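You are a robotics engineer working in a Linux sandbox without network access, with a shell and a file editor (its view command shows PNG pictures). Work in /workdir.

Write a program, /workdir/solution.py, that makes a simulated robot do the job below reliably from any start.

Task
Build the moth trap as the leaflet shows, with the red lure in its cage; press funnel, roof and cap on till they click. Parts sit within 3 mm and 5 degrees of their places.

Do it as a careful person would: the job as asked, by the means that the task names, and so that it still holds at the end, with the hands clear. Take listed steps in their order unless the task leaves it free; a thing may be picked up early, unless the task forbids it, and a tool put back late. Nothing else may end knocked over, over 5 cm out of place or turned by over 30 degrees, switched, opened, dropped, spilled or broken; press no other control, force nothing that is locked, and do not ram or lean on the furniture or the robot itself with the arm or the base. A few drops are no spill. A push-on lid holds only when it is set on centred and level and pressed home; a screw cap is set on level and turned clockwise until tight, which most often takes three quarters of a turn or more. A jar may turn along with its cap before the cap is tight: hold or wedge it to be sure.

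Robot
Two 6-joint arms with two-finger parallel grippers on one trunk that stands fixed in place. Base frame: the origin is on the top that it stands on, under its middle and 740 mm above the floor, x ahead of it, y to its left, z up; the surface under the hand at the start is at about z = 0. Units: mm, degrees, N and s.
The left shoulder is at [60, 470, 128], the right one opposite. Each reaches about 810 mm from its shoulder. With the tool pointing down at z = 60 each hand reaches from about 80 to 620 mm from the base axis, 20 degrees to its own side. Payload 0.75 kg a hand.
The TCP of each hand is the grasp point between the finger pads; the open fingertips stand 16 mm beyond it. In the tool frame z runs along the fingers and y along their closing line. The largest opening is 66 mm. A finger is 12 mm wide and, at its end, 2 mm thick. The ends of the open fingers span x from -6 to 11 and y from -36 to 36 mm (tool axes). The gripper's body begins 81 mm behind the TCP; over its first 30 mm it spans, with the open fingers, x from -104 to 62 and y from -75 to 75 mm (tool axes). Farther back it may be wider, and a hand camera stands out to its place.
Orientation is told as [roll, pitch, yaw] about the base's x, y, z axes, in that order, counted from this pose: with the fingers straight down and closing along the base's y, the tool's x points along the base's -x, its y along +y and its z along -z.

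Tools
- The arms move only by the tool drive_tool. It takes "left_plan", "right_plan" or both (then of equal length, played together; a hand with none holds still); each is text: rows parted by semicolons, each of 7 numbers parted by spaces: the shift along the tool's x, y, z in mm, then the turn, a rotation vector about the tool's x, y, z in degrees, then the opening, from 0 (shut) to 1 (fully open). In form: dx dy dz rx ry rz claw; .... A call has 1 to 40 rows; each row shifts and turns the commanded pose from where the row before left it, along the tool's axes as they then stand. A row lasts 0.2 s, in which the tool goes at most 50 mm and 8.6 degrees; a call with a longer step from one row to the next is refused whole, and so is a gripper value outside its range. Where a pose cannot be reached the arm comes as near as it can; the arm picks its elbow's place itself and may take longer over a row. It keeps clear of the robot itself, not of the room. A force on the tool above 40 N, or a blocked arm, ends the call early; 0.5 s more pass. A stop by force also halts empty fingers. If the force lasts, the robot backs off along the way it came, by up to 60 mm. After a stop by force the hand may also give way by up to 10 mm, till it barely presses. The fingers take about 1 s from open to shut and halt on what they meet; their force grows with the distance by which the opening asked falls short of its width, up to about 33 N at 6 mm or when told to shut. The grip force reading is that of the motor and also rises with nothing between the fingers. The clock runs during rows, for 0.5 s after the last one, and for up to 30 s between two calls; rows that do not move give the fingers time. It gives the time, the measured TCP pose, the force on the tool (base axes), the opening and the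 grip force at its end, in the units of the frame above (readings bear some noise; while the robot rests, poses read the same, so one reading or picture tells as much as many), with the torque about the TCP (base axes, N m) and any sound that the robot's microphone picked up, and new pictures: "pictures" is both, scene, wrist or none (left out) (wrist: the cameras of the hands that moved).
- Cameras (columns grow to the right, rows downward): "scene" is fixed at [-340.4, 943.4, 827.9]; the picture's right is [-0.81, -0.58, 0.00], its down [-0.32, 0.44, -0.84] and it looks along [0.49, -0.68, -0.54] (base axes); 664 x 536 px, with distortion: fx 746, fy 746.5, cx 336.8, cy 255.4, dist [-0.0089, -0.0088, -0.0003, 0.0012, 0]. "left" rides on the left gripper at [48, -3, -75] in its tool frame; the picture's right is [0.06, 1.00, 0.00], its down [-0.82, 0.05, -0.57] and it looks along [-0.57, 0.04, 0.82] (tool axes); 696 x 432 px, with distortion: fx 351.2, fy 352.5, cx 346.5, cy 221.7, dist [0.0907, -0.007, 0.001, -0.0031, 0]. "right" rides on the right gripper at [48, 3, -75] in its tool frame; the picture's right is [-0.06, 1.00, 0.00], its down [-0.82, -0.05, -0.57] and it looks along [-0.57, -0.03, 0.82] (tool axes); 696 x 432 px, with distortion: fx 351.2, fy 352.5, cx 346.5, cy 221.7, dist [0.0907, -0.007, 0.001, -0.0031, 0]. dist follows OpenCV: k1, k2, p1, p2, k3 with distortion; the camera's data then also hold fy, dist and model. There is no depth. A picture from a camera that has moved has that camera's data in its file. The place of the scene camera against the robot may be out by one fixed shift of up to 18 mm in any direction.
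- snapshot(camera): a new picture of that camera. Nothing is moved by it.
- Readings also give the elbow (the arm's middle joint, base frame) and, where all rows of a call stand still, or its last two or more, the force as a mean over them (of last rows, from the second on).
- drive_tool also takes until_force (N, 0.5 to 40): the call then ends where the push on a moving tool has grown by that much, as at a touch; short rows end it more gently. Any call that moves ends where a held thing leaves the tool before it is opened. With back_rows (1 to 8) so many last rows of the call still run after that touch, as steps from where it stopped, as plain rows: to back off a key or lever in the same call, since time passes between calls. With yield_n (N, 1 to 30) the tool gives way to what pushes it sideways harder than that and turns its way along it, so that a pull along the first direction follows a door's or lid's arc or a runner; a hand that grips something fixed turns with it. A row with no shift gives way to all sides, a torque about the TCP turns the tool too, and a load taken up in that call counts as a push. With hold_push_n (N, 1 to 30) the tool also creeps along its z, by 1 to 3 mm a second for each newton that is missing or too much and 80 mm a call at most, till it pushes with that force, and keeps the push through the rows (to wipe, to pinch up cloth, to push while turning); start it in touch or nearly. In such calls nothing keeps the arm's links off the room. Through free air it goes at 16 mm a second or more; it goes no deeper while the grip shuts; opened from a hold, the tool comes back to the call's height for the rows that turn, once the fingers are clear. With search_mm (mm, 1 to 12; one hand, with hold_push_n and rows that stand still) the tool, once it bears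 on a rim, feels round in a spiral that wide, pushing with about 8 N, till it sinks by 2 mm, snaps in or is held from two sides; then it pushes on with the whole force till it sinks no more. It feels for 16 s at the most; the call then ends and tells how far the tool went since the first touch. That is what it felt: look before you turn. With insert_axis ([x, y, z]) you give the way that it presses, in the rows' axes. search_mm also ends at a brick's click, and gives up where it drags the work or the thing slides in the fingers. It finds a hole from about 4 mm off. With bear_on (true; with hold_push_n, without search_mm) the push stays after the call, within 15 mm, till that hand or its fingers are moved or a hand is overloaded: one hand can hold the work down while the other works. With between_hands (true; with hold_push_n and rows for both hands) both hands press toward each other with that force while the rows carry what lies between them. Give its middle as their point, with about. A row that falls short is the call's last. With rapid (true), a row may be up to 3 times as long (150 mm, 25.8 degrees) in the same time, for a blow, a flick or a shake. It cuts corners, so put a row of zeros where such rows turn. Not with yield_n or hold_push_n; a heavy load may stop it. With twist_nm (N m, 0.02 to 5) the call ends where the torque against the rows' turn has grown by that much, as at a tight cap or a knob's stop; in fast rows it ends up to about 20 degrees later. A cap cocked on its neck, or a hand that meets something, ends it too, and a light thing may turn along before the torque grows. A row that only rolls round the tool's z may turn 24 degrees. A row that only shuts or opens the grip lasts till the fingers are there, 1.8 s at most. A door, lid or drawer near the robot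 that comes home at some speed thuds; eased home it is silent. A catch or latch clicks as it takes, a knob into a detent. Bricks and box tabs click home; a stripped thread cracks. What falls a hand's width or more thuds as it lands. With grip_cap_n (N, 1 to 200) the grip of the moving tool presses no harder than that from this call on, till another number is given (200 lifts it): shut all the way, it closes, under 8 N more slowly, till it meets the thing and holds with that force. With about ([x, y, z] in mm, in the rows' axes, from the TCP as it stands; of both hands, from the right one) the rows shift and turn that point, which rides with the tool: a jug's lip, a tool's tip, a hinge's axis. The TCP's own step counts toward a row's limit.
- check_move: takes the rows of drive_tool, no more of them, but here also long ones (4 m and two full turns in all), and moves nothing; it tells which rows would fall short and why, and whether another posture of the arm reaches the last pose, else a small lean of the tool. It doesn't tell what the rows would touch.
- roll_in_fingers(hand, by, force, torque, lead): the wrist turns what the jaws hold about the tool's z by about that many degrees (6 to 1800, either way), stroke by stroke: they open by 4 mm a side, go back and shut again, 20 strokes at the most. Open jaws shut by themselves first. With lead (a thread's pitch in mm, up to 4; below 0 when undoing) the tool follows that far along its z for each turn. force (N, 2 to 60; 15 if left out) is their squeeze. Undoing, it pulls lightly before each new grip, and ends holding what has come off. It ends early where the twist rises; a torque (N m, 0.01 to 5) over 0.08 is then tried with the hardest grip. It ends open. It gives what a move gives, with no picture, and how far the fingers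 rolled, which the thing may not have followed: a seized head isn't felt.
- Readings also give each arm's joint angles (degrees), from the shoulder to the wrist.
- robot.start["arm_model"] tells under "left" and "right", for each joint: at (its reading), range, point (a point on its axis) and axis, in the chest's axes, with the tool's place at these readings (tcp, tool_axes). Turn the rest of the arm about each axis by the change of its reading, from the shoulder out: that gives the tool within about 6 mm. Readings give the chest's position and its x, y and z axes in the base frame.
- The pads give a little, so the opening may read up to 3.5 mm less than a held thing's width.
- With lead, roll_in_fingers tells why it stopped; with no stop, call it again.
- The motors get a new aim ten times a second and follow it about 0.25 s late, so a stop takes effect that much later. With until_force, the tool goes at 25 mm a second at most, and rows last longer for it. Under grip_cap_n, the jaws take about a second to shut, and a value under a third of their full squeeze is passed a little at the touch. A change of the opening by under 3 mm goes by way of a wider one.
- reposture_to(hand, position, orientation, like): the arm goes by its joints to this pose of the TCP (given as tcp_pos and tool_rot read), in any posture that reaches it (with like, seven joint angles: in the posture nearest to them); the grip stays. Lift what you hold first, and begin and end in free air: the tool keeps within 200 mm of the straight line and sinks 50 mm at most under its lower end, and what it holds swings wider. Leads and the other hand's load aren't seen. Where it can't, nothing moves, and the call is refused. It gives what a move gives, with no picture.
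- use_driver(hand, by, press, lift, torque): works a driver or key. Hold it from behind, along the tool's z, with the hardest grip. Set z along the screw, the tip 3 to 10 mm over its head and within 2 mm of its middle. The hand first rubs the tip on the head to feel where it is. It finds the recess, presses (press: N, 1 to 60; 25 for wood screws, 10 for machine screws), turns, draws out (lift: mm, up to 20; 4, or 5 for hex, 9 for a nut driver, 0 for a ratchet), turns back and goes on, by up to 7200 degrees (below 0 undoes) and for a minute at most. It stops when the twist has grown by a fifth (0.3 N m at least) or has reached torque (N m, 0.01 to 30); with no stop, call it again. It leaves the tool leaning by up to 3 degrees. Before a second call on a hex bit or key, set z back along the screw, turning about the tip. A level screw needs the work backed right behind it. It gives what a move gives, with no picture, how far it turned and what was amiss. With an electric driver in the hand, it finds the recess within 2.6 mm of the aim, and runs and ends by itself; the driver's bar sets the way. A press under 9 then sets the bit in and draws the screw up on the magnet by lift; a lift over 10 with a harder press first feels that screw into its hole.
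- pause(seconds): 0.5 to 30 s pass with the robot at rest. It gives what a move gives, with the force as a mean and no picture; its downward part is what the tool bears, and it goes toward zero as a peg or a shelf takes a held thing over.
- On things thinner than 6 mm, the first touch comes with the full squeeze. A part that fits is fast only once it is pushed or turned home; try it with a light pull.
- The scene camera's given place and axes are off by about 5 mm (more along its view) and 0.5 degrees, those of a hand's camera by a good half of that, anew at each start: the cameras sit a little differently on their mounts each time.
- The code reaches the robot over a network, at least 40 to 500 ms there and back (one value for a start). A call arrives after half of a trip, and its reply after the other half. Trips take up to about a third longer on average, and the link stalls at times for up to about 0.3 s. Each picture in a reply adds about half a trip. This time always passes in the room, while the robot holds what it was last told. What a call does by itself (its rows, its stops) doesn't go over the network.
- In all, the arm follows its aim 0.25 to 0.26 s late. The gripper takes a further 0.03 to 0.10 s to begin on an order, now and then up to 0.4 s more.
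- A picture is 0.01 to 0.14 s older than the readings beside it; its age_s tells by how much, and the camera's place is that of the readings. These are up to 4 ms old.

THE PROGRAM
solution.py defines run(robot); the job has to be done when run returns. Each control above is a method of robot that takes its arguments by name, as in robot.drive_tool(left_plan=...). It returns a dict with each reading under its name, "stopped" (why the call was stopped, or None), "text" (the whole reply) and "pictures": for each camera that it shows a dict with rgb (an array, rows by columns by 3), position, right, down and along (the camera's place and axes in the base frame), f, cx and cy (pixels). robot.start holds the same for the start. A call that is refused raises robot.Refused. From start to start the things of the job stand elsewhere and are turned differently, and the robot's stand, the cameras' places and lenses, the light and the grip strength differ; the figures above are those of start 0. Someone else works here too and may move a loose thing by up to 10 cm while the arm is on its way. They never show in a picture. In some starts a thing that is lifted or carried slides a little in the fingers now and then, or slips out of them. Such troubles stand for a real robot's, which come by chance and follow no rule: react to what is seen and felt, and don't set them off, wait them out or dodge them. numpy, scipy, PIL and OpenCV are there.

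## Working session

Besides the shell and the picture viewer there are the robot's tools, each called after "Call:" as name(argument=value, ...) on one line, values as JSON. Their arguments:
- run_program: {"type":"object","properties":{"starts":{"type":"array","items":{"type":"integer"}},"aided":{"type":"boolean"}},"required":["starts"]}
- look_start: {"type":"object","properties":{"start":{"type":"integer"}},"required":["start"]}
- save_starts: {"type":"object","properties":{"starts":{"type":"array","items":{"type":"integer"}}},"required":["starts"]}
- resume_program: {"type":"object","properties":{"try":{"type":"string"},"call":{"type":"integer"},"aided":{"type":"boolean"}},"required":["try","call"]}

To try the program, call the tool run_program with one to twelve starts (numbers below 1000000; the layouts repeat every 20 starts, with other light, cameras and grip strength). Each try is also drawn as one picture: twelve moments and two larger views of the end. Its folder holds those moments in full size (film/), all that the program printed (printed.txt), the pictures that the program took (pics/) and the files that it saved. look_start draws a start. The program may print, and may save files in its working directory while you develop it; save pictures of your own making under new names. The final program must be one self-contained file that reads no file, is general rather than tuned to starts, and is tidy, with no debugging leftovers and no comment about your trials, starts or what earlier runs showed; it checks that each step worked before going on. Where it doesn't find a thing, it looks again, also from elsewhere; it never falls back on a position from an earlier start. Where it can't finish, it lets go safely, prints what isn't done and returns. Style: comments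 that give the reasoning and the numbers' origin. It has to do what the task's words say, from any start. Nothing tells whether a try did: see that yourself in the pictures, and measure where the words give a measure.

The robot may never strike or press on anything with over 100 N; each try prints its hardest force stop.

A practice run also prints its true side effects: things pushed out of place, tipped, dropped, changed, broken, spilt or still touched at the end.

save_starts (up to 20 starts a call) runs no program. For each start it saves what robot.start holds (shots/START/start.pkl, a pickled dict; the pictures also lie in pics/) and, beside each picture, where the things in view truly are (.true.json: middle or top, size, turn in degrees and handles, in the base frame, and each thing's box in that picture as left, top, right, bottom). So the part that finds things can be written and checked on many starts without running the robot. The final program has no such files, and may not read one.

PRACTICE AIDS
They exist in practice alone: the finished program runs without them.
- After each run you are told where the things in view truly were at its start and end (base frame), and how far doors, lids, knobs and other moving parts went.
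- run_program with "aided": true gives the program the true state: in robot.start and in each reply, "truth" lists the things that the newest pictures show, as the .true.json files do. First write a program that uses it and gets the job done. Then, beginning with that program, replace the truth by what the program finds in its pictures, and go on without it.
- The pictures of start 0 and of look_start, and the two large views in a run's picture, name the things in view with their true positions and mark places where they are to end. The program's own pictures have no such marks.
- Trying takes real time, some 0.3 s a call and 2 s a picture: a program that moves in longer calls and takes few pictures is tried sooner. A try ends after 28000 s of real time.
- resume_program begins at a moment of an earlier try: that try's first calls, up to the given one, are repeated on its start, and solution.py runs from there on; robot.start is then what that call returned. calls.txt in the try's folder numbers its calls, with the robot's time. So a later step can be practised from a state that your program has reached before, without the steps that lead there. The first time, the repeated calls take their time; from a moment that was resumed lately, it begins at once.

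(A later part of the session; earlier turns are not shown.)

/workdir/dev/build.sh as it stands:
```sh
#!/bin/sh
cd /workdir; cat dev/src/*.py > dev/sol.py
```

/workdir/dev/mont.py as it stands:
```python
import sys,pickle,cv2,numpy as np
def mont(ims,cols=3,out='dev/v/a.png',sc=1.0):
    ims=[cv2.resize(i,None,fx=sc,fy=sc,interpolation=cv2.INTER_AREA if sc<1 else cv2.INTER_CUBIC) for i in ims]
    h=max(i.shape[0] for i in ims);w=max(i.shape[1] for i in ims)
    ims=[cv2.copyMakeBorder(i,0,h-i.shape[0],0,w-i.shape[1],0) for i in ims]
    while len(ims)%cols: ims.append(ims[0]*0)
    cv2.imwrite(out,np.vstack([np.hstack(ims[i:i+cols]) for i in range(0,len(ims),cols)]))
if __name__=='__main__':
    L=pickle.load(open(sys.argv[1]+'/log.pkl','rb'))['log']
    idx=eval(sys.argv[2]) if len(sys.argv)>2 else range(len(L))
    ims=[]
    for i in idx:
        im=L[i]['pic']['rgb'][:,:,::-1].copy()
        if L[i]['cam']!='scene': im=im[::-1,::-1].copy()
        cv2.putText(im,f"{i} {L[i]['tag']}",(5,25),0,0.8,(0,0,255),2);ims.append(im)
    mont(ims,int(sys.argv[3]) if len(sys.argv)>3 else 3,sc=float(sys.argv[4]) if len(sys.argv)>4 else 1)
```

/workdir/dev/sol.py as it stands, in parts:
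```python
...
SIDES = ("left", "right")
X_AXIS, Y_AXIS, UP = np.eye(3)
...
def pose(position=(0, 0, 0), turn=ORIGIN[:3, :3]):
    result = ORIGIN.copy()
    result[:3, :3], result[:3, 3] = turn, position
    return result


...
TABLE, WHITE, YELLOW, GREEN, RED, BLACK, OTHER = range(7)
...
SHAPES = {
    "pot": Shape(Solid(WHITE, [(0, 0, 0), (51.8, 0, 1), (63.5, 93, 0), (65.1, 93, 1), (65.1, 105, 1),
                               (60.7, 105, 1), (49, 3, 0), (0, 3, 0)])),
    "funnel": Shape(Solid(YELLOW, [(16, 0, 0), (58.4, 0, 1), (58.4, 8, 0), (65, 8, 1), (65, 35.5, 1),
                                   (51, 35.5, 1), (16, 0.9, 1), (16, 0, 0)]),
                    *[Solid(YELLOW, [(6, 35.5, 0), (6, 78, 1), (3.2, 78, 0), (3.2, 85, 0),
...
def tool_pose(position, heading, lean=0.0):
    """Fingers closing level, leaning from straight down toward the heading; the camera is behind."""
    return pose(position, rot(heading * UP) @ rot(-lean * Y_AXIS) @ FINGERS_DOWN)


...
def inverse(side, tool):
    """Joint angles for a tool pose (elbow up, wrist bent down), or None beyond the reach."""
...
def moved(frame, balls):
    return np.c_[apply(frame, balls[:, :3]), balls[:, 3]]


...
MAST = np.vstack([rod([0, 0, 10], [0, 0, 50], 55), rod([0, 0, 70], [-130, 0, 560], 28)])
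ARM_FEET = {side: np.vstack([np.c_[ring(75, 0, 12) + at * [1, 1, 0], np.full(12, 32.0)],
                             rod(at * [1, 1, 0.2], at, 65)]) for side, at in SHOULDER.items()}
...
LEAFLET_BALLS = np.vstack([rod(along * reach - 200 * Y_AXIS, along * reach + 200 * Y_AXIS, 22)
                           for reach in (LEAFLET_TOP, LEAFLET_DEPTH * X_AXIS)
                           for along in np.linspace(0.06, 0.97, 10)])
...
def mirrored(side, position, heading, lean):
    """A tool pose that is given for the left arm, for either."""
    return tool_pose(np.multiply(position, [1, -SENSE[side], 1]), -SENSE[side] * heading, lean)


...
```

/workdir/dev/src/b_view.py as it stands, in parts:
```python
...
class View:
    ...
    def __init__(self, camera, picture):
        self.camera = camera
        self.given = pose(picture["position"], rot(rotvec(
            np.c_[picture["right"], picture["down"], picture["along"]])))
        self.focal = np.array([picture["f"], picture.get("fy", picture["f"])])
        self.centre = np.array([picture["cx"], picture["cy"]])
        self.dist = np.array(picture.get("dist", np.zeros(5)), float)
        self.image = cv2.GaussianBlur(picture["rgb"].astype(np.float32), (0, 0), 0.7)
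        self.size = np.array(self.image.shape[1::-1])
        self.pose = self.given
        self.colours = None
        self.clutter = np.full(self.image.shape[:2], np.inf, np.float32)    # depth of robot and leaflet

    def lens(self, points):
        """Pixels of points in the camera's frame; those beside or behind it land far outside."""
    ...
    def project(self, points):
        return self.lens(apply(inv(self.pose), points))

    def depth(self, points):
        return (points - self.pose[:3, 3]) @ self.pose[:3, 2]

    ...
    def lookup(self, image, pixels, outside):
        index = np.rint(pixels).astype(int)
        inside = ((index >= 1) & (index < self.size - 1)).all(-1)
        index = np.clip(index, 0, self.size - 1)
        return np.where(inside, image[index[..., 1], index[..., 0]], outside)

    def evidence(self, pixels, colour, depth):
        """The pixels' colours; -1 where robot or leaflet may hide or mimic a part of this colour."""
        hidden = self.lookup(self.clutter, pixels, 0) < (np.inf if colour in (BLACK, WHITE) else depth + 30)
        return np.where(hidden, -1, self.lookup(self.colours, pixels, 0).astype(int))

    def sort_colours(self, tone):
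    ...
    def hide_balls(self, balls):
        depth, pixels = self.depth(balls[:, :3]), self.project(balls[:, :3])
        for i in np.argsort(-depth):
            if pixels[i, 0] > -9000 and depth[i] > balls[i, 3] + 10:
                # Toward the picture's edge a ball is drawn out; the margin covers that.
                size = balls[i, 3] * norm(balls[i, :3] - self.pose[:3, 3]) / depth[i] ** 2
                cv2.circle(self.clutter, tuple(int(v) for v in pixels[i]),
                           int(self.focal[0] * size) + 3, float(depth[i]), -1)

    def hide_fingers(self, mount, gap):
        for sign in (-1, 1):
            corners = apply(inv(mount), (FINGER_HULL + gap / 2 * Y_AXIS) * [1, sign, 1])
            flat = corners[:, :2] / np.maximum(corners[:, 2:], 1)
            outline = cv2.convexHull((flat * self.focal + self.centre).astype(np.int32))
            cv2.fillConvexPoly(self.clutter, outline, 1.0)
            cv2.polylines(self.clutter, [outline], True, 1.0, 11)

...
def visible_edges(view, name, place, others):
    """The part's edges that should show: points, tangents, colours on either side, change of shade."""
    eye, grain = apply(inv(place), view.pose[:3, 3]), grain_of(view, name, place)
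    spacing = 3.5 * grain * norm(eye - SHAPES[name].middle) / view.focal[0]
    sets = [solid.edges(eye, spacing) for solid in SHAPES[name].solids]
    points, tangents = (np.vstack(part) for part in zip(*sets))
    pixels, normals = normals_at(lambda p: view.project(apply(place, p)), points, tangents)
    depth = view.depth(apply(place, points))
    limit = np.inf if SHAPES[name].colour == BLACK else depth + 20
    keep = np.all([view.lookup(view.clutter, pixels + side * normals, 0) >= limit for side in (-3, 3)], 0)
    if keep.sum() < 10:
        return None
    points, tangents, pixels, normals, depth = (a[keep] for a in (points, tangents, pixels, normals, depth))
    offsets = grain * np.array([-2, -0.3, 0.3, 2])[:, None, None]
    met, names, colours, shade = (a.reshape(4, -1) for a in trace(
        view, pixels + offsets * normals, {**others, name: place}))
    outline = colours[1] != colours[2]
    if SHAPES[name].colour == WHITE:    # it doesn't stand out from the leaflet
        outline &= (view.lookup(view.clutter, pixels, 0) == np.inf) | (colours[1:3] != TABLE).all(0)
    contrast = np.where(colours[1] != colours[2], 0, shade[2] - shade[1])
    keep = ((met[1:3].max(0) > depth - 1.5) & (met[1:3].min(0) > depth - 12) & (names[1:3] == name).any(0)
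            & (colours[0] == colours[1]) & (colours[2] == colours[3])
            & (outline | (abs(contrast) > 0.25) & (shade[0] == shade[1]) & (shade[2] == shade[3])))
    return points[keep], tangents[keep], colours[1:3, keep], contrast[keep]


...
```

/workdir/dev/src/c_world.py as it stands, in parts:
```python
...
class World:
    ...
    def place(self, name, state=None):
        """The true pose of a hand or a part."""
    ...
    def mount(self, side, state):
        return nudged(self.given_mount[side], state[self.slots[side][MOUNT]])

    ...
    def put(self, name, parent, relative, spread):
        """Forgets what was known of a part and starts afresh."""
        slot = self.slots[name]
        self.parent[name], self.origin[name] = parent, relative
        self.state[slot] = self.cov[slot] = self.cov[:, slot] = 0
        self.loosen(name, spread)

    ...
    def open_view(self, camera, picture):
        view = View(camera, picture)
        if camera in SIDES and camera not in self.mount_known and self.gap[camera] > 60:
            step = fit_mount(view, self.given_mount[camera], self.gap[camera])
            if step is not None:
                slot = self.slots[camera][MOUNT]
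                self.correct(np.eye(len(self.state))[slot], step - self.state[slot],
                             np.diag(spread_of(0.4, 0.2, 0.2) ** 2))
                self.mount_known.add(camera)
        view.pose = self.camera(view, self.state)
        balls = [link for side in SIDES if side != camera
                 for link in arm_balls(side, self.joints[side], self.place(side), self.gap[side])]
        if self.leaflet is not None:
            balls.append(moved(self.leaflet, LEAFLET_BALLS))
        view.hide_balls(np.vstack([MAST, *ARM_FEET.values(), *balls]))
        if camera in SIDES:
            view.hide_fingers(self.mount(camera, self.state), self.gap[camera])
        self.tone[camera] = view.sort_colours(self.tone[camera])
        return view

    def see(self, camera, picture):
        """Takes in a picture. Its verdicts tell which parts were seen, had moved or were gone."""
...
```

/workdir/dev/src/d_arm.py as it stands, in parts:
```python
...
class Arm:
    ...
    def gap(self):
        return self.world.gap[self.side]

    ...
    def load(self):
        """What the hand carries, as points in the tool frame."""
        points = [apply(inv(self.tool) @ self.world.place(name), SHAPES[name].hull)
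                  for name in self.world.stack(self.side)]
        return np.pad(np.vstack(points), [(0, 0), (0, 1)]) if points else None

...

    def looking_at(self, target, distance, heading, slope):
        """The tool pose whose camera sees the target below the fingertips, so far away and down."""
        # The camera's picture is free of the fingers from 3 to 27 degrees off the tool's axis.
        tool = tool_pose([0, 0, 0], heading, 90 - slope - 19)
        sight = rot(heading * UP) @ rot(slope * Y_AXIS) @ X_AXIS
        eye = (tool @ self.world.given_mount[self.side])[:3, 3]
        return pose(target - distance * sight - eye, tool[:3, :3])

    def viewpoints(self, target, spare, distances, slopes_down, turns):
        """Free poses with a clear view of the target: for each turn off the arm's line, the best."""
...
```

Call:
run_program(starts=[7,11,12,13,14,15], aided=true)

```text
start 7: the program ran to its end; ended at 375 s after 193 calls; force stops 0; side effects: none; picture: runs/021_start7/film.png
truly, at the start (base frame, mm): trap pot middle [345.0, 126.0, 53.0], turned 100.0 degrees; lure cage middle [281.0, -82.0, 27.0], turned -41.0 degrees; moth lure middle [173.0, 120.0, 11.0], turned -80.0 degrees; trap funnel middle [376.0, 349.0, 44.0], turned -114.0 degrees; trap roof middle [428.0, -105.0, 20.0], turned -129.0 degrees; trap cap middle [490.0, 113.0, 13.0], turned 178.0 degrees; trap leaflet middle [624.0, 420.0, 133.0], turned -88.0 degrees
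truly, at the end (base frame, mm): trap pot middle [346.0, 126.0, 53.0], turned 100.0 degrees; trap funnel middle [346.0, 126.0, 141.0], turned -151.0 degrees; trap roof middle [346.0, 126.0, 195.0], turned -151.0 degrees; trap cap middle [346.0, 126.0, 220.0], turned 135.0 degrees
[c193] The trap is built.

start 11: the program ran to its end; ended at 454 s after 225 calls; force stops 0; side effects: none; picture: runs/021_start11/film.png
truly, at the start (base frame, mm): trap pot middle [204.0, 45.0, 53.0], turned 180.0 degrees; lure cage middle [287.0, -85.0, 27.0], turned -91.0 degrees; moth lure middle [162.0, 188.0, 11.0], turned -169.0 degrees; trap funnel middle [175.0, 284.0, 44.0], turned 85.0 degrees; trap roof middle [161.0, -214.0, 20.0], turned -166.0 degrees; trap cap middle [403.0, 11.0, 13.0], turned -79.0 degrees; trap leaflet middle [550.0, 287.0, 133.0], turned -92.0 degrees
truly, at the end (base frame, mm): trap pot middle [202.0, 46.0, 53.0], turned 178.0 degrees; trap funnel middle [202.0, 46.0, 141.0], turned 56.0 degrees; trap roof middle [202.0, 46.0, 195.0], turned -124.0 degrees; trap cap middle [202.0, 46.0, 220.0], turned -76.0 degrees; trap leaflet middle [550.0, 287.0, 133.0], turned -92.0 degrees
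[c225] The trap is built.

start 12: the program ran to its end; ended at 647 s after 395 calls; force stops 0; side effects: none; picture: runs/021_start12/film.png
truly, at the start (base frame, mm): trap pot middle [368.0, 396.0, 53.0], turned -60.0 degrees; lure cage middle [265.0, 201.0, 27.0], turned 148.0 degrees; moth lure middle [275.0, -13.0, 11.0], turned 49.0 degrees; trap funnel middle [81.0, 248.0, 44.0], turned 109.0 degrees; trap roof middle [484.0, -55.0, 20.0], turned 123.0 degrees; trap cap middle [180.0, 106.0, 13.0], turned 174.0 degrees; trap leaflet middle [600.0, 392.0, 133.0], turned -91.0 degrees
truly, at the end (base frame, mm): trap pot middle [369.0, 396.0, 53.0], turned -61.0 degrees; lure cage middle [299.0, 198.0, 27.0], turned 148.0 degrees; moth lure middle [275.0, -13.0, 11.0], turned 49.0 degrees; trap funnel middle [369.0, 396.0, 141.0], turned -170.0 degrees; trap roof middle [369.0, 396.0, 195.0], turned -170.0 degrees; trap cap middle [180.0, 106.0, 13.0], turned 174.0 degrees
[c120] Trouble: the cage could not be lined up with its seat.
[c149] Trouble: the cage could not be lined up with its seat.
[c179] Trouble: the cage could not be lined up with its seat.
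[c207] Trouble: the cage could not be lined up with its seat.
[c236] Trouble: the cage could not be lined up with its seat.
[c265] Trouble: the cage could not be lined up with its seat.
[c295] Trouble: the cage could not be lined up with its seat.
[c324] Trouble: the cage could not be lined up with its seat.
[c356] Trouble: the cage could not be lined up with its seat.
[c384] Trouble: the cage could not be lined up with its seat.

start 13: the program ran to its end; ended at 629 s after 256 calls; force stops 0; side effects: none; picture: runs/021_start13/film.png
truly, at the start (base frame, mm): trap pot middle [318.0, -2.0, 53.0], turned 59.0 degrees; lure cage middle [133.0, 53.0, 27.0], turned -137.0 degrees; moth lure middle [109.0, -44.0, 11.0], turned 82.0 degrees; trap funnel middle [-53.0, 182.0, 44.0], turned 8.0 degrees; trap roof middle [39.0, -181.0, 20.0], turned -118.0 degrees; trap cap middle [226.0, -242.0, 13.0], turned 33.0 degrees; trap leaflet middle [329.0, 379.0, 133.0], turned -93.0 degrees
truly, at the end (base frame, mm): trap pot middle [318.0, -1.0, 53.0], turned 59.0 degrees; lure cage middle [318.0, -1.0, 202.0], turned -167.0 degrees; trap funnel middle [318.0, -1.0, 141.0], turned 46.0 degrees; trap roof middle [318.0, -1.0, 195.0], turned -134.0 degrees; trap cap middle [226.0, -242.0, 13.0], turned 33.0 degrees; trap leaflet middle [329.0, 379.0, 133.0], turned -93.0 degrees
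[c187] Trouble: the lure is not in its seat.
[c255] Trouble: the lure is nowhere to be seen.
[c256] Not fitted: lure, cap

start 14: the program ran to its end; ended at 374 s after 203 calls; force stops 0; side effects: none; picture: runs/021_start14/film.png
truly, at the start (base frame, mm): trap pot middle [213.0, -8.0, 53.0], turned -167.0 degrees; lure cage middle [207.0, 105.0, 27.0], turned -20.0 degrees; moth lure middle [430.0, 189.0, 11.0], turned -90.0 degrees; trap funnel middle [254.0, 293.0, 44.0], turned -69.0 degrees; trap roof middle [412.0, -234.0, 20.0], turned 135.0 degrees; trap cap middle [392.0, -77.0, 13.0], turned 143.0 degrees
truly, at the end (base frame, mm): trap pot middle [212.0, -9.0, 53.0], turned -168.0 degrees; trap funnel middle [212.0, -9.0, 141.0], turned -97.0 degrees; trap roof middle [212.0, -9.0, 195.0], turned 173.0 degrees; trap cap middle [212.0, -9.0, 220.0], turned 169.0 degrees; trap leaflet middle [559.0, 378.0, 133.0], turned -87.0 degrees
[c203] The trap is built.

start 15: the program ran to its end; ended at 370 s after 198 calls; force stops 0; side effects: none; picture: runs/021_start15/film.png
truly, at the start (base frame, mm): trap pot middle [190.0, 51.0, 53.0], turned 102.0 degrees; lure cage middle [376.0, 24.0, 27.0], turned 104.0 degrees; moth lure middle [211.0, 195.0, 11.0], turned -57.0 degrees; trap funnel middle [334.0, 350.0, 44.0], turned 50.0 degrees; trap roof middle [239.0, -159.0, 20.0], turned -127.0 degrees; trap cap middle [412.0, 92.0, 13.0], turned 134.0 degrees; trap leaflet middle [561.0, 327.0, 133.0], turned -89.0 degrees
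truly, at the end (base frame, mm): trap pot middle [189.0, 48.0, 53.0], turned 102.0 degrees; trap funnel middle [189.0, 48.0, 141.0], turned -1.0 degrees; trap roof middle [189.0, 48.0, 195.0], turned -91.0 degrees; trap cap middle [189.0, 48.0, 220.0], turned 103.0 degrees; trap leaflet middle [561.0, 327.0, 133.0], turned -89.0 degrees
[c198] The trap is built.
```

```bash
cd /workdir && sed -n 1,130p runs/021_start12/log.txt | cut -c1-220
```

```text
  #0 c0 t0 scene pot:m(-8,-1,-1) funnel:m(-8,-3,-0) roof:m(-8,-3,0) cap:m(-8,-2,-0) cage:m(-8,-3,-1) lure:m(-7,-3,-0)
  #1 c0 t0 left pot:s(-0,7,-1)
  #2 c0 t0 right
  #3 c4 t11 right roof:s(2,1,0) cap:s(1,2,-0) cage:s(1,2,-1) lure:s(3,1,-0)
  #4 c6 t16 right funnel:s(1,1,-0) roof:s(3,1,0) cap:s(1,2,-0) cage:s(2,2,-1)
  #5 c8 t23 right roof:s(3,2,0)
  #6 c10 t27 right pot:m(11,22,-1) funnel:s(1,2,-0) roof:s(4,2,0) lure:s(4,2,-0)
  #7 c12 t32 left roof:s(4,1,-0) lure:s(5,1,-0)
  #8 c14 t35 left funnel:s(2,1,-0) roof:s(4,2,-0) cap:s(2,2,-0) cage:s(3,2,-1)
  #9 c16 t42 left pot:m(4,3,-1) roof:s(4,2,-0)
  #10 c18 t46 left roof:s(4,2,-0) cap:s(3,1,-0) cage:s(4,2,-1) lure:s(5,1,-0)
  #11 c19 t46 scene pot:s(3,3,-0) funnel:s(2,1,-0) roof:s(4,2,-0) cap:s(3,1,-0) cage:s(3,2,-1) lure:s(5,1,-0)
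STEP funnel
   plan funnel (0.4, 'left', 20, 0, 66.0)
  #12 c21 t56 left funnel:s(2,0,-0) cap:s(3,1,-0) cage:s(3,2,-1) lure:s(4,0,-0)
   settle 1 [-1.5 -0.1 -0.   0.2  0.4 -0.2] 1.2
  #13 c24 t60 left funnel:s(2,0,-0) cap:s(3,1,-0) cage:s(3,2,-1) lure:s(4,0,-0)
   settle 0 [-1.3 -0.9  1.3 -0.4  0.1 -0.2] 2.4
  #14 c26 t62 left funnel:s(2,0,-0) cap:s(3,1,-0) cage:s(3,2,-1) lure:s(4,0,-0)
   settle 0 [-0.5 -0.2  0.7 -0.1  0.  -0.1] 1.1
   grip True [ 0.5  0.2 -0.7  0.1 -0.   0.1] 1.1
  #15 c30 t68 left funnel:s(2,1,1) cage:s(3,2,-1)
  #16 c32 t77 left funnel:s(5,4,-0)
  #17 c34 t84 right pot:s(3,2,-0) funnel:s(3,3,1)
  #18 c36 t88 right pot:s(3,2,-0) funnel:s(3,3,-0)
  #19 c38 t92 right pot:s(3,2,-0) funnel:s(3,3,0)
   doubt 0.74 [  47.8  -49.7   50.  -132.7 -101.    23.1]
   settle 0 [ 0.3  0.8  0.7  0.3 -0.1  0.3] 0.1
  #20 c40 t94 left funnel:s(3,2,0)
  #21 c41 t94 right funnel:s(3,2,0)
  #22 c43 t99 right pot:s(3,2,-0) funnel:s(3,2,-0)
  #23 c45 t102 right pot:s(3,2,-0) funnel:s(3,2,-1)
  #24 c47 t106 right pot:s(3,2,-0) funnel:s(2,2,-1)
   doubt 0.62 [  47.9  -49.6   50.2 -132.7 -101.2   23.2]
   settle 0 [-1.  -0.2 -2.1  0.1  0.2  0.1] -2.6
   aim 6 0.42 -7.7
   dip 5.5 5.3 [2.6 0.3] -0.5 
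   press 0 [-0.5 -0.4  1.   0.  -0.3 -0.1] [3.6, -0.3, 0.4] 
  ! c56 t117 None snap left [402.1, 441.9, 160.0] 10.8
   press 5 [ 0.7 -0.4 -0.6  0.1  0.  -0.1] [-3.0, -0.2, 0.9] snap
  #25 c61 t123 left funnel:s(3,3,-0)
  #26 c62 t123 right pot:s(3,2,-0) funnel:s(3,2,-1)
   seated ['seen', 'seen'] [-0.1  0.4 -0.7 -0.1  0.2 -0.1]
STEP roof
   plan roof (np.float64(2.5), 'left', 30, 0, 66.0)
  #27 c65 t139 left roof:s(3,2,-0)
   settle 1 [-1.2  0.3 -1.8 -0.3  0.2 -0.2] -0.1
  #28 c68 t143 left roof:s(3,2,-0)
   settle 0 [ 0.7 -1.8  1.3 -0.3 -0.1 -0. ] 1.6
  #29 c70 t145 left roof:s(4,2,-0)
   settle 0 [-0.2 -0.2  0.  -0.   0.1  0. ] 0.5
   grip True [ 1.  -0.8 -0.4 -0.1 -0.2 -0.1] 2.3
  #30 c75 t151 left roof:s(4,2,0)
  #31 c77 t160 left roof:s(3,3,-0)
   doubt 1.96 [  17.3   -0.2   34.4 -110.3 -110.3   30. ]
   again [ 0.1  0.1 -0.1 -0.   0.   0.1]
  #32 c79 t165 scene pot:s(3,4,-0) funnel:s(3,4,-0) roof:s(2,3,0) cap:s(3,1,-0) cage:s(3,2,-1) lure:s(4,1,-0)
  #33 c81 t171 left roof:s(2,3,-1)
  #34 c83 t179 right pot:s(3,3,-0) funnel:s(3,3,-0) roof:s(2,3,-1)
   doubt 0.99 [  17.3   -0.2   34.5 -110.3 -110.3   29.9]
   settle 0 [ 0.9  0.5 -0.1  0.  -0.2 -0.2] 0.5
  #35 c85 t182 left roof:s(3,2,-0)
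  #36 c86 t182 right funnel:s(3,3,-0) roof:s(3,2,-0)
  #37 c88 t184 right pot:s(3,3,-0) funnel:s(3,3,-0) roof:s(2,2,-1)
   doubt 0.78 [  17.4   -0.2   34.4 -110.3 -110.3   29.8]
   aim 3 0.41 -5.0
   dip 5.5 6.4 [ 2.6 -0.9] -0.2 
   press 0 [ 0.1  0.3  0.9 -0.  -0.1 -0.2] [2.2, -1.1, 2.3] 
  ! c94 t192 None snap left [363.7, 397.1, 209.1] 41.1
   press 5 [ 0.3  0.4 -0.2  0.1 -0.3 -0. ] [-0.6, -0.9, 8.8] snap
  #38 c99 t199 left roof:s(2,3,0)
  #39 c100 t199 right pot:s(2,4,-0) funnel:s(2,4,-0) roof:s(2,3,-0)
   seated ['seen', 'seen'] [-0.   0.1 -0.2  0.1 -0.1  0.5]
STEP cage
   plan cage (0.3, 'left', 20, 0, 66.0)
  #40 c103 t213 left cap:s(2,1,-0) cage:s(3,2,-1)
   settle 0 [-1.1 -1.2  1.2 -0.3 -0.1  0.3] 1.9
  #41 c105 t215 left cap:s(2,1,-0) cage:s(3,2,-1)
   settle 0 [-0.6 -0.8  0.2 -0.2  0.5  0.2] 1.9
  #42 c107 t217 left cap:s(2,1,-0) cage:s(3,2,-1)
   settle 1 [-0.7 -0.6 -1.2  0.1  0.1 -0.2] -1.3
   grip True [ 0.7  0.6  1.2 -0.1 -0.1  0.2] -1.3
  #43 c112 t223 left cap:s(2,1,-0) cage:s(2,2,1)
  #44 c114 t230 left roof:s(2,4,-0)
   doubt 1.93 [  17.5   -0.7   44.4  -82.5 -139.3   14.4]
   again [ 0.2 -0.1 -0.   0.1 -0.   0.5]
  #45 c116 t232 left roof:s(2,4,-0)
   doubt 2.65 [  17.5   -0.7   44.4  -82.5 -139.3   14.4]
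   again [-0.1 -0.   0.  -0.   0.  -0.1]
  #46 c118 t234 left roof:s(2,3,-0)
   doubt 3.22 [  17.5   -0.7   44.4  -82.5 -139.3   14.4]
   again [-0.2 -0.2  0.   0.   0.  -0. ]
  #47 c120 t236 left roof:s(2,3,-0)
   doubt 3.7 [  17.5   -0.7   44.4  -82.5 -139.3   14.4]
   again [-0.3 -0.2 -0.   0.  -0.  -0.1]
Trouble: the cage could not be lined up with its seat.
  #48 c121 t236 left roof:s(2,3,-0)
  #49 c123 t243 left cage:s(2,2,0)
   settle 0 [-0.8 -1.1  0.5 -0.4  0.1 -0.2] 1.4
   put 6 [ 3.3 -0.9  0.1  0.4 -0.   0.2] 11.1
  #50 c131 t254 left cage:s(3,1,-1)
STEP cage
   plan cage (0.2, 'left', 20, 0, 66.0)
  #51 c133 t256 left cage:s(3,2,-1)
   settle 0 [-0.3 -0.4  0.4 -0.1  0.4 -0.3] 1.6
  #52 c135 t258 left cage:s(3,1,-1)
   settle 0 [ 0.  -0.5  0.3 -0.1  0.4 -0.2] 1.6
  #53 c137 t260 left cage:s(3,1,-0)
   settle 0 [ 0.4 -1.   0.9 -0.2 -0.4  0.2] 1.2
   grip True [-0.4  1.  -0.9  0.2  0.4 -0.2] 1.2
  #54 c141 t264 left cage:s(2,2,-0)
  #55 c143 t272 left roof:s(3,3,-0)
   doubt 1.89 [  16.5   -0.4   42.3  -81.9 -140.    14.3]
   again [ 0.3  0.4  0.  -0.1 -0.  -0.2]
  #56 c145 t274 left roof:s(4,3,-0)
   doubt 2.6 [  16.5   -0.4   42.3  -81.9 -140.    14.3]
   again [ 1.2 -0.  -0.   0.   0.1  0.8]
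  #57 c147 t276 left roof:s(3,3,-0)
   doubt 3.16 [  16.5   -0.4   42.3  -81.9 -140.    14.3]
   again [-0.4 -0.   0.  -0.   0.  -0.6]
  #58 c149 t277 left roof:s(3,3,-0)
   doubt 3.63 [  16.5   -0.4   42.3  -81.9 -140.    14.3]
   again [-0.5  0.   0.   0.  -0.  -0. ]
Trouble: the cage could not be lined up with its seat.
  #59 c150 t277 left roof:s(3,3,-0)
  #60 c152 t285 left cage:s(3,2,0)
   settle 0 [ 0.1 -0.4  0.5 -0.2 -0.2  0.2] 1.7
   put 3 [ 0.4  0.  -0.1  0.4  0.5  0.3] 8.9
  #61 c159 t294 left cage:s(3,2,-1)
STEP cage
```

```bash
cd /workdir && sed -n '/STEP cage/,$p' runs/021_start13/log.txt | cut -c1-220
```

```text
STEP cage
   plan cage (np.float64(0.8), 'right', 20, 0, 66.0)
  #38 c118 t254 right cage:s(-4,-2,-1)
   settle 1 [-1.4  0.6  0.  -0.1  0.2  0. ] 2.0
  #39 c121 t258 right cage:s(-4,-2,-1)
   settle 0 [-1.1 -0.6 -0.4  0.1  0.2  0.1] 1.5
  #40 c123 t260 right cage:s(-4,-2,-1)
   settle 0 [ 0.3 -0.6 -0.2  0.   0.2  0. ] 2.2
   grip True [-0.3  0.6  0.2 -0.  -0.2 -0. ] 2.2
  #41 c127 t265 right cage:s(-4,-1,0)
  #42 c129 t271 right roof:s(-3,-1,0) cage:s(-2,-1,0)
  #43 c131 t277 left roof:s(-3,-1,0) cage:s(-2,-1,0)
   doubt 0.33 [  18.3   -2.1   41.2  113.3 -121.7  -22.9]
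   settle 1 [ 0.5 -1.6 -0.9 -0.6  0.  -0.1] -0.9
  #44 c134 t280 right roof:s(-3,-1,0) cage:s(-2,-1,-1)
  #45 c135 t280 left roof:s(-3,-1,0) cage:s(-2,-1,-2)
   doubt 0.3 [  18.3   -2.5   42.1  113.2 -121.8  -23.1]
   aim 7 0.4 -6.2
   dip 5.5 4.0 [0.9 0.3] -1.7 
  #46 c149 t301 right roof:s(-3,0,0)
  #47 c150 t301 left roof:s(-3,-1,0) cage:s(-2,-1,-1)
   seated [None, 'seen'] [ 0.1  0.3 -0.1  0.2 -0.1 -0. ]
STEP lure
   plan lure (np.float64(1.2), 'right', 20, 0, 66.0)
  #48 c153 t313 right lure:s(-3,-1,-0)
   settle 0 [-0.5  1.  -0.4 -0.1  0.2  0.1] 1.3
  #49 c155 t315 right lure:s(-3,-1,-0)
   settle 0 [ 0.1  0.2 -0.9 -0.2 -0.  -0.2] 2.1
  #50 c157 t318 right lure:s(-3,-1,-0)
   settle 2 [ 0.1  0.3 -0.1  0.1 -0.1  0.1] -0.5
   grip True [-0.1 -0.3  0.1 -0.1  0.1 -0.1] -0.5
  #51 c163 t326 right lure:s(-4,-1,-1)
  #52 c165 t332 right roof:s(-3,-1,0) cage:s(-2,-2,-0) lure:s(-2,1,-1)
  #53 c167 t338 left roof:s(-3,-0,0) cage:s(-2,-1,-0) lure:s(-3,-0,1)
   doubt 0.37 [   7.9    0.6   26.8  115.8 -116.2  -19.3]
   settle 0 [ 1.5 -0.4  2.9  0.4 -0.3 -0.1] 3.3
  #54 c169 t340 right roof:s(-3,-0,0) cage:s(-2,-1,-0) lure:s(-2,0,-1)
  #55 c170 t340 left roof:s(-3,-1,0) cage:s(-2,-2,-0) lure:s(-3,-0,-2)
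   doubt 0.35 [   8.     0.7   27.6  116.1 -115.5  -19.9]
   settle 2 [ 0.1 -0.6  0.5 -0.1 -0.1  0.1] 2.6
   aim 8 0.7 -5.4
   dip 5.5 4.5 [-0.2  1.6] -1.6 
  #56 c186 t362 right roof:s(-2,-1,0) cage:s(-3,-1,-0)
  #57 c187 t362 left roof:s(-3,-1,0) cage:s(-3,-1,-0)
   seated ['hidden', 'hidden'] [0. 0. 0. 0. 0. 0.]
Trouble: the lure is not in its seat.
  #58 c190 t376 scene pot:s(-2,-0,-0) funnel:s(-2,-1,-0) roof:s(-2,-1,-0) cap:s(-2,-2,-0) cage:s(-2,-1,-1)
  #59 c192 t381 right pot:s(-3,-1,-0) funnel:m(-3,-2,-0) roof:m(-3,-2,-0) cage:s(-3,-2,-1)
  #60 c195 t390 left pot:s(-3,-1,-0) funnel:s(-3,-1,-0) roof:s(-3,-1,-0) cap:s(-3,-2,-0) cage:s(-3,-1,-1)
  #61 c198 t402 right pot:s(-3,-1,-0) roof:s(-3,-1,-0)
  #62 c201 t414 left funnel:s(-3,-1,-0) roof:s(-3,-1,-0)
  #63 c204 t425 right
  #64 c207 t436 left cap:s(-3,-2,-0)
  #65 c210 t443 right cap:s(-3,-2,-0)
  #66 c213 t448 left
  #67 c216 t454 right
  #68 c219 t465 right pot:s(-3,-0,-0) funnel:s(-3,-1,-0) roof:s(-3,-1,-1)
  #69 c221 t468 right pot:s(-3,-1,-0) funnel:s(-3,-1,-0) roof:s(-3,-1,-1) cap:s(-3,-2,-0)
  #70 c224 t481 left pot:s(-3,-1,-0) funnel:s(-3,-1,-0) roof:s(-3,-1,-1) cap:s(-3,-2,-0) cage:s(-3,-1,-1)
  #71 c227 t493 right roof:s(-3,-1,-1)
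  #72 c230 t505 left roof:s(-3,-0,-1)
  #73 c233 t520 right pot:s(-3,-1,-0) funnel:s(-3,-1,-0) roof:s(-3,-1,-1) cap:s(-3,-2,-0) cage:s(-3,-1,-1)
  #74 c236 t533 left pot:s(-3,-1,-0) funnel:s(-3,-1,-0)
  #75 c239 t544 right cap:s(-3,-2,-0)
  #76 c242 t558 left pot:s(-3,-1,-0) funnel:s(-3,-1,-0) roof:s(-3,-1,-0) cap:s(-3,-2,-0) cage:s(-3,-1,-1)
  #77 c245 t570 right
  #78 c250 t596 right pot:s(-3,-1,-0) funnel:s(-3,-1,-1) roof:s(-3,-1,-0) cap:s(-3,-2,-0) cage:s(-3,-1,-1)
  #79 c255 t623 left
Trouble: the lure is nowhere to be seen.
Not fitted: lure, cap
  leaflet [350.1 369.4   0. ] -94.33333333333333
  end: 80 pictures, 627 s real, 57 s cpu
```

```bash
cd /workdir && export OMP_NUM_THREADS=1 && cat dev/show.py dev/viz.py | head -90; python dev/show.py 021_start12 "[43,44,34,38]" 2 1 r
```

```text
# usage: show.py run "[indices]" cols scale [mode]   mode: o overlay (default), r raw, c classes
from viz import *
import sys,glob
def load(run,i):
    d=pickle.load(open(f'{run}/w/{i:03d}.pkl','rb'));w=World.__new__(World);w.__dict__.update(pickle.loads(d['before']))
    pic=dict(d['pic']);pic['rgb']=cv2.imdecode(pic['rgb'],1)
    return w,d,pic
def rundir(r): return r if '/' in r else sorted(glob.glob(f'runs/{r}*'))[-1]
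if __name__=='__main__':
    run=rundir(sys.argv[1]);ims=[];mode=sys.argv[5] if len(sys.argv)>5 else 'o'
    for i in eval(sys.argv[2]):
        w,d,pic=load(run,i)
        if 'r' in mode:
            im=pic['rgb'][:,:,::-1];im=(im if d['camera']=='scene' else im[::-1,::-1]).copy();cv2.putText(im,str(i),(5,22),0,.7,(0,0,255),2);ims.append(im)
        if 'o' in mode or 'c' in mode:
            v=w.see(d['camera'],pic,*d['args'][0],**d['args'][1]);print(i,v.verdicts,str(getattr(v,'notes','')).replace('np.float64',''))
            if 'o' in mode: ims.append(draw(w,v,pic['rgb'],text=str(i)))
            if 'c' in mode: ims.append(draw(w,v,pic['rgb'],cls=True,text=str(i)))
    mont(ims,int(sys.argv[3]),sc=float(sys.argv[4]))
from sol import *
from mont import mont
import pickle
np.set_printoptions(precision=2,suppress=True,linewidth=170)
PAL=np.array([[160,90,40],[255,255,255],[0,220,255],[0,200,0],[0,0,255],[0,0,0],[200,0,200]],np.uint8)
def draw(w,v,rgb,sc=1,cls=False,text=''):
    im=(PAL[v.colours] if cls else rgb[:,:,::-1]).copy()
    m=np.isfinite(v.clutter);im[m]=(im[m]*.7+np.array([0,40,70])).astype(np.uint8)
    im=cv2.resize(im,None,fx=sc,fy=sc,interpolation=cv2.INTER_CUBIC)
    for n,p in w.places().items():
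        e=visible_edges(v,n,p,w.places(n))
        if e is None: continue
        col={'seen':(255,0,255),'moved':(255,255,0)}.get(v.verdicts.get(n),(0,0,255))
        for u in v.project(apply(p,e[0])): cv2.circle(im,tuple(np.round(((u+.5)*sc-.5)*16).astype(int)),14,col,-1,cv2.LINE_AA,4)
    if v.camera!='scene': im=im[::-1,::-1].copy()
    cv2.putText(im,text,(5,22),0,.7,(0,0,255),2)
    return im
def tname(t): return t['name'].split()[-1]
```

View /workdir/dev/v/a.png

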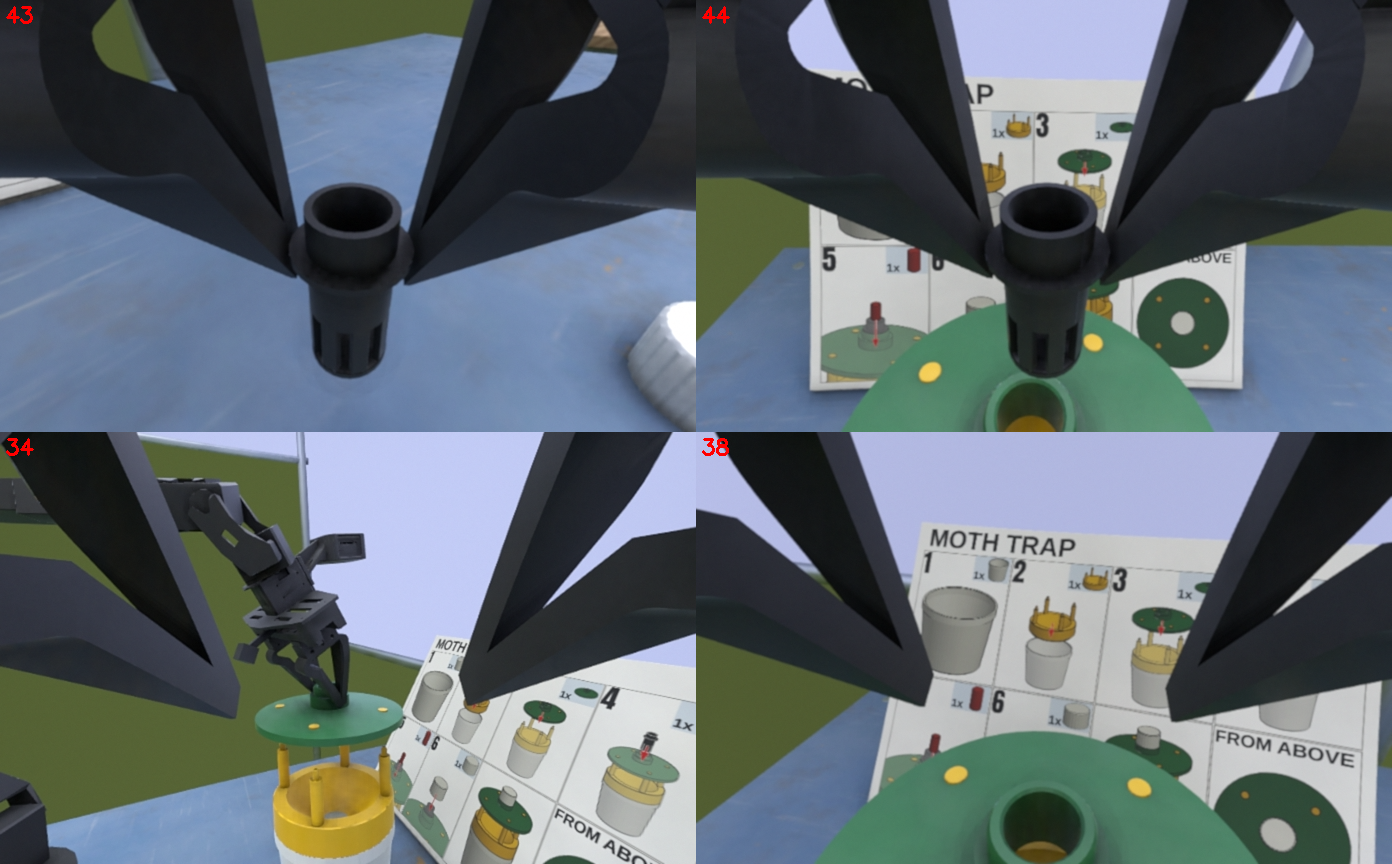

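```bash
cd /workdir && export OMP_NUM_THREADS=1 && python - <<'EOF'
import re
def sub(f,a,b,n=1):
    s=open(f).read(); assert s.count(a)>=1,(f,a); open(f,'w').write(s.replace(a,b) if n==0 else s.replace(a,b,n))
f='dev/src/b_view.py'
sub(f,'''        self.clutter = np.full(self.image.shape[:2], np.inf, np.float32)    # depth of robot and leaflet
''','''        self.clutter = np.full(self.image.shape[:2], np.inf, np.float32)    # depth of robot and leaflet
        self.robot = None                                                   # where the robot may show
''')
sub(f,'''    def evidence(self, pixels, colour, depth):
        """The pixels' colours; -1 where robot or leaflet may hide or mimic a part of this colour."""
        hidden = self.lookup(self.clutter, pixels, 0) < (np.inf if colour in (BLACK, WHITE) else depth + 30)
        return np.where(hidden, -1, self.lookup(self.colours, pixels, 0).astype(int))
''','''    def covered(self, pixels, colour, depth):
        """Where robot or leaflet stand in front of this depth. Black is also lost against the robot."""
        return (self.lookup(self.clutter, pixels, 0) < depth + 25) | (
            self.lookup(self.robot, pixels, True) & (colour == BLACK))

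    def evidence(self, pixels, colour, depth):
        """The pixels' colours; -1 where robot or leaflet may hide or mimic a part of this colour."""
        hidden = self.covered(pixels, colour, np.inf if colour == WHITE else depth)
        return np.where(hidden, -1, self.lookup(self.colours, pixels, 0).astype(int))
''')
sub(f,'''        depth, pixels = self.depth(balls[:, :3]), self.project(balls[:, :3])
        for i in np.argsort(-depth):
''','''        depth, pixels = self.depth(balls[:, :3]), self.project(balls[:, :3])
        layer = np.full_like(self.clutter, np.inf)
        for i in np.argsort(-depth):
''')
sub(f,'''                cv2.circle(self.clutter, tuple(int(v) for v in pixels[i]),
                           int(self.focal[0] * size) + 3, float(depth[i]), -1)
''','''                cv2.circle(layer, tuple(int(v) for v in pixels[i]),
                           int(self.focal[0] * size) + 3, float(depth[i]), -1)
        self.clutter = np.minimum(self.clutter, layer)
''')
sub(f,'''    limit = np.inf if SHAPES[name].colour == BLACK else depth + 20
    keep = np.all([view.lookup(view.clutter, pixels + side * normals, 0) >= limit for side in (-3, 3)], 0)
''','''    keep = ~np.any([view.covered(pixels + side * normals, SHAPES[name].colour, depth) for side in (-3, 3)], 0)
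''')
f='dev/src/c_world.py'
sub(f,'''        if self.leaflet is not None:
            balls.append(moved(self.leaflet, LEAFLET_BALLS))
        view.hide_balls(np.vstack([MAST, *ARM_FEET.values(), *balls]))
        if camera in SIDES:
            view.hide_fingers(self.mount(camera, self.state), self.gap[camera])
''','''        view.hide_balls(np.vstack([MAST, *ARM_FEET.values(), *balls]))
        if camera in SIDES:
            view.hide_fingers(self.mount(camera, self.state), self.gap[camera])
        view.robot = np.isfinite(view.clutter)
        if self.leaflet is not None:
            view.hide_balls(moved(self.leaflet, LEAFLET_BALLS))
''')
f='dev/src/d_arm.py'
sub(f,'''    def looking_at(self, target, distance, heading, slope):
        """The tool pose whose camera sees the target below the fingertips, so far away and down."""
        # The camera's picture is free of the fingers from 3 to 27 degrees off the tool's axis.
        tool = tool_pose([0, 0, 0], heading, 90 - slope - 19)
''','''    def looking_at(self, target, distance, heading, slope):
        """The tool pose whose camera sees the target below the fingertips, so far away and down."""
        # The camera's picture is free of the fingers from 3 to 27 degrees off the tool's axis. For a
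        # steep view the low end of that serves, as a hand that leans back doesn't reach far.
        tool = tool_pose([0, 0, 0], heading, 90 - slope - (19 if slope < 72 else 9))
''')
EOF
grep -n "np.inf if colour\|depth + 30\|evidence" dev/src/*.py; sh dev/build.sh
cat > dev/t21.py <<'EOF'
from viz import *
from show import load
import sys
w,d,pic=load('runs/021_start13',57)
w.leaflet=None
class R: pass
arms={s:Arm(None,w,s) for s in SIDES}
for s in SIDES:
    t=mirrored(s,[190,330,340],-55,20);w.read[s]=t;w.joints[s]=inverse(s,t)
for n in ('cap','lure'): w.parent.pop(n,None)
for x in range(500,99,-50):
    row=''
    for y in range(400,-401,-50):
        w.put('pot',None,pose([x,y,0]),np.ones(6))
        mouth=(w.place('cage')@pose(53*UP))[:3,3]
        c=[len(list(islice(arms[s].viewpoints(mouth,15,*eval(sys.argv[1])),1))) for s in SIDES]
        row+=' '+'.LRB'[c[0]+2*c[1]]
    print(x,row)
EOF
cd dev; cd ..; PYTHONPATH=dev python dev/t21.py "[[130,170],[84,76],[0,45,-45,90,-90,135,-135]]";PYTHONPATH=dev python dev/t21.py "[[130,105],[84,78,73],[0,60,-60,120,-120,155,-155]]"
```

```text
dev/src/b_view.py:72:    def evidence(self, pixels, colour, depth):
dev/src/b_view.py:74:        hidden = self.covered(pixels, colour, np.inf if colour == WHITE else depth)
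dev/src/b_view.py:209:    shows = view.evidence(seeds, shape.colour, view.depth(spots)) >= 0
dev/src/b_view.py:220:        inner, outer = (votes(view.evidence(at, shape.colour, depth), shape.colour).mean(1)
dev/src/b_view.py:264:            own = votes(self.view.evidence(self.pixels + shifts[:, None], self.colour, self.depth), self.colour)
dev/src/b_view.py:274:        seen = self.view.evidence(self.pixels, self.colour, self.depth)
dev/src/f_job.py:361:                    seen = watcher.view.evidence(watcher.view.project(apply(self.world.place("cage"), bore)), RED, 50)Traceback (most recent call last):
  File "/workdir/dev/t21.py", line 1, in <module>
    from viz import *
  File "/workdir/dev/viz.py", line 1, in <module>
    from sol import *
  File "/workdir/dev/sol.py", line 4, in <module>
    import cv2
ModuleNotFoundError: No module named 'cv2'
Traceback (most recent call last):
  File "/workdir/dev/t21.py", line 1, in <module>
    from viz import *
  File "/workdir/dev/viz.py", line 1, in <module>
    from sol import *
  File "/workdir/dev/sol.py", line 4, in <module>
    import cv2
ModuleNotFoundError: No module named 'cv2'
```

```bash
cd /workdir && export OMP_NUM_THREADS=1; python dev/t21.py "[[130,170],[84,76],[0,45,-45,90,-90,135,-135]]"; python dev/t21.py "[[130,105],[84,78,73],[0,60,-60,120,-120,155,-155]]"
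```

```text
500  L L L L . . . . . . . . . R R R R
450  L L L L L L . . . . . R R R R R R
400  L L L L L L L . . . R R R R R R R
350  L L L L L L L L . R R R R R R R R
300  L L L L L L L L . R R R R R R R R
250  L L L L L L L L B R R R R R R R R
200  L L L L L L L L B R R R R R R R R
150  L L L L L L L L B R R R R R R R R
100  L L L L L L L L B R R R R R R R R
500  L L L L L . . . . . . . R R R R R
450  L L L L L L L . . . R R R R R R R
400  L L L L L L L . . . R R R R R R R
350  L L L L L L L L . R R R R R R R R
300  L L L L L L L L B R R R R R R R R
250  L L L L L L L L B R R R R R R R R
200  L L L L L L L B B R R R R R R R R
150  L L L L L L L B B B R R R R R R R
100  L L L L L L L B B B R R R R R R R
```

```bash
cd /workdir && export OMP_NUM_THREADS=1; python - <<'EOF'
def sub(f,a,b,n=1):
    s=open(f).read(); assert s.count(a)>=1,(f,a); open(f,'w').write(s.replace(a,b) if n==0 else s.replace(a,b,n))
f='dev/src/d_arm.py'
sub(f,'''        # The camera's picture is free of the fingers from 3 to 27 degrees off the tool's axis. For a
        # steep view the low end of that serves, as a hand that leans back doesn't reach far.
        tool = tool_pose([0, 0, 0], heading, 90 - slope - (19 if slope < 72 else 9))
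''','''        # The camera's picture is free of the fingers from 3 to 27 degrees off the tool's axis.
        tool = tool_pose([0, 0, 0], heading, 90 - slope - 19)
''')
EOF
sh dev/build.sh; python dev/t21.py "[[130,170],[84,76,95,104],[0,50,-50,100,-100,150,-150]]";  python dev/t21.py "[[125],[84,76,95,104],[0,50,-50,100,-100,160,-160]]"
```

```text
500  L L L L L L L L . R R R R R R R R
450  L L L L L L L L B R R R R R R R R
400  L L L L L L L B B B R R R R R R R
350  L L L L L L L B B B R R R R R R R
300  L L L L L L B B B B B R R R R R R
250  L L L L L L B B B B B R R R R R R
200  L L L L L L B B B B B R R R R R R
150  L L L L L B B B B B B B R R R R R
100  L L L L L B B B B B B B R R R R R
500  L L L L L L L L R R R R R R R R R
450  L L L L L L L L B R R R R R R R R
400  L L L L L L L B B B R R R R R R R
350  L L L L L L B B B B B R R R R R R
300  L L L L L L B B B B B R R R R R R
250  L L L L L L B B B B B R R R R R R
200  L L L L L B B B B B B B R R R R R
150  L L L L L B B B B B B B R R R R R
100  L L L L L B B B B B B B R R R R R
```

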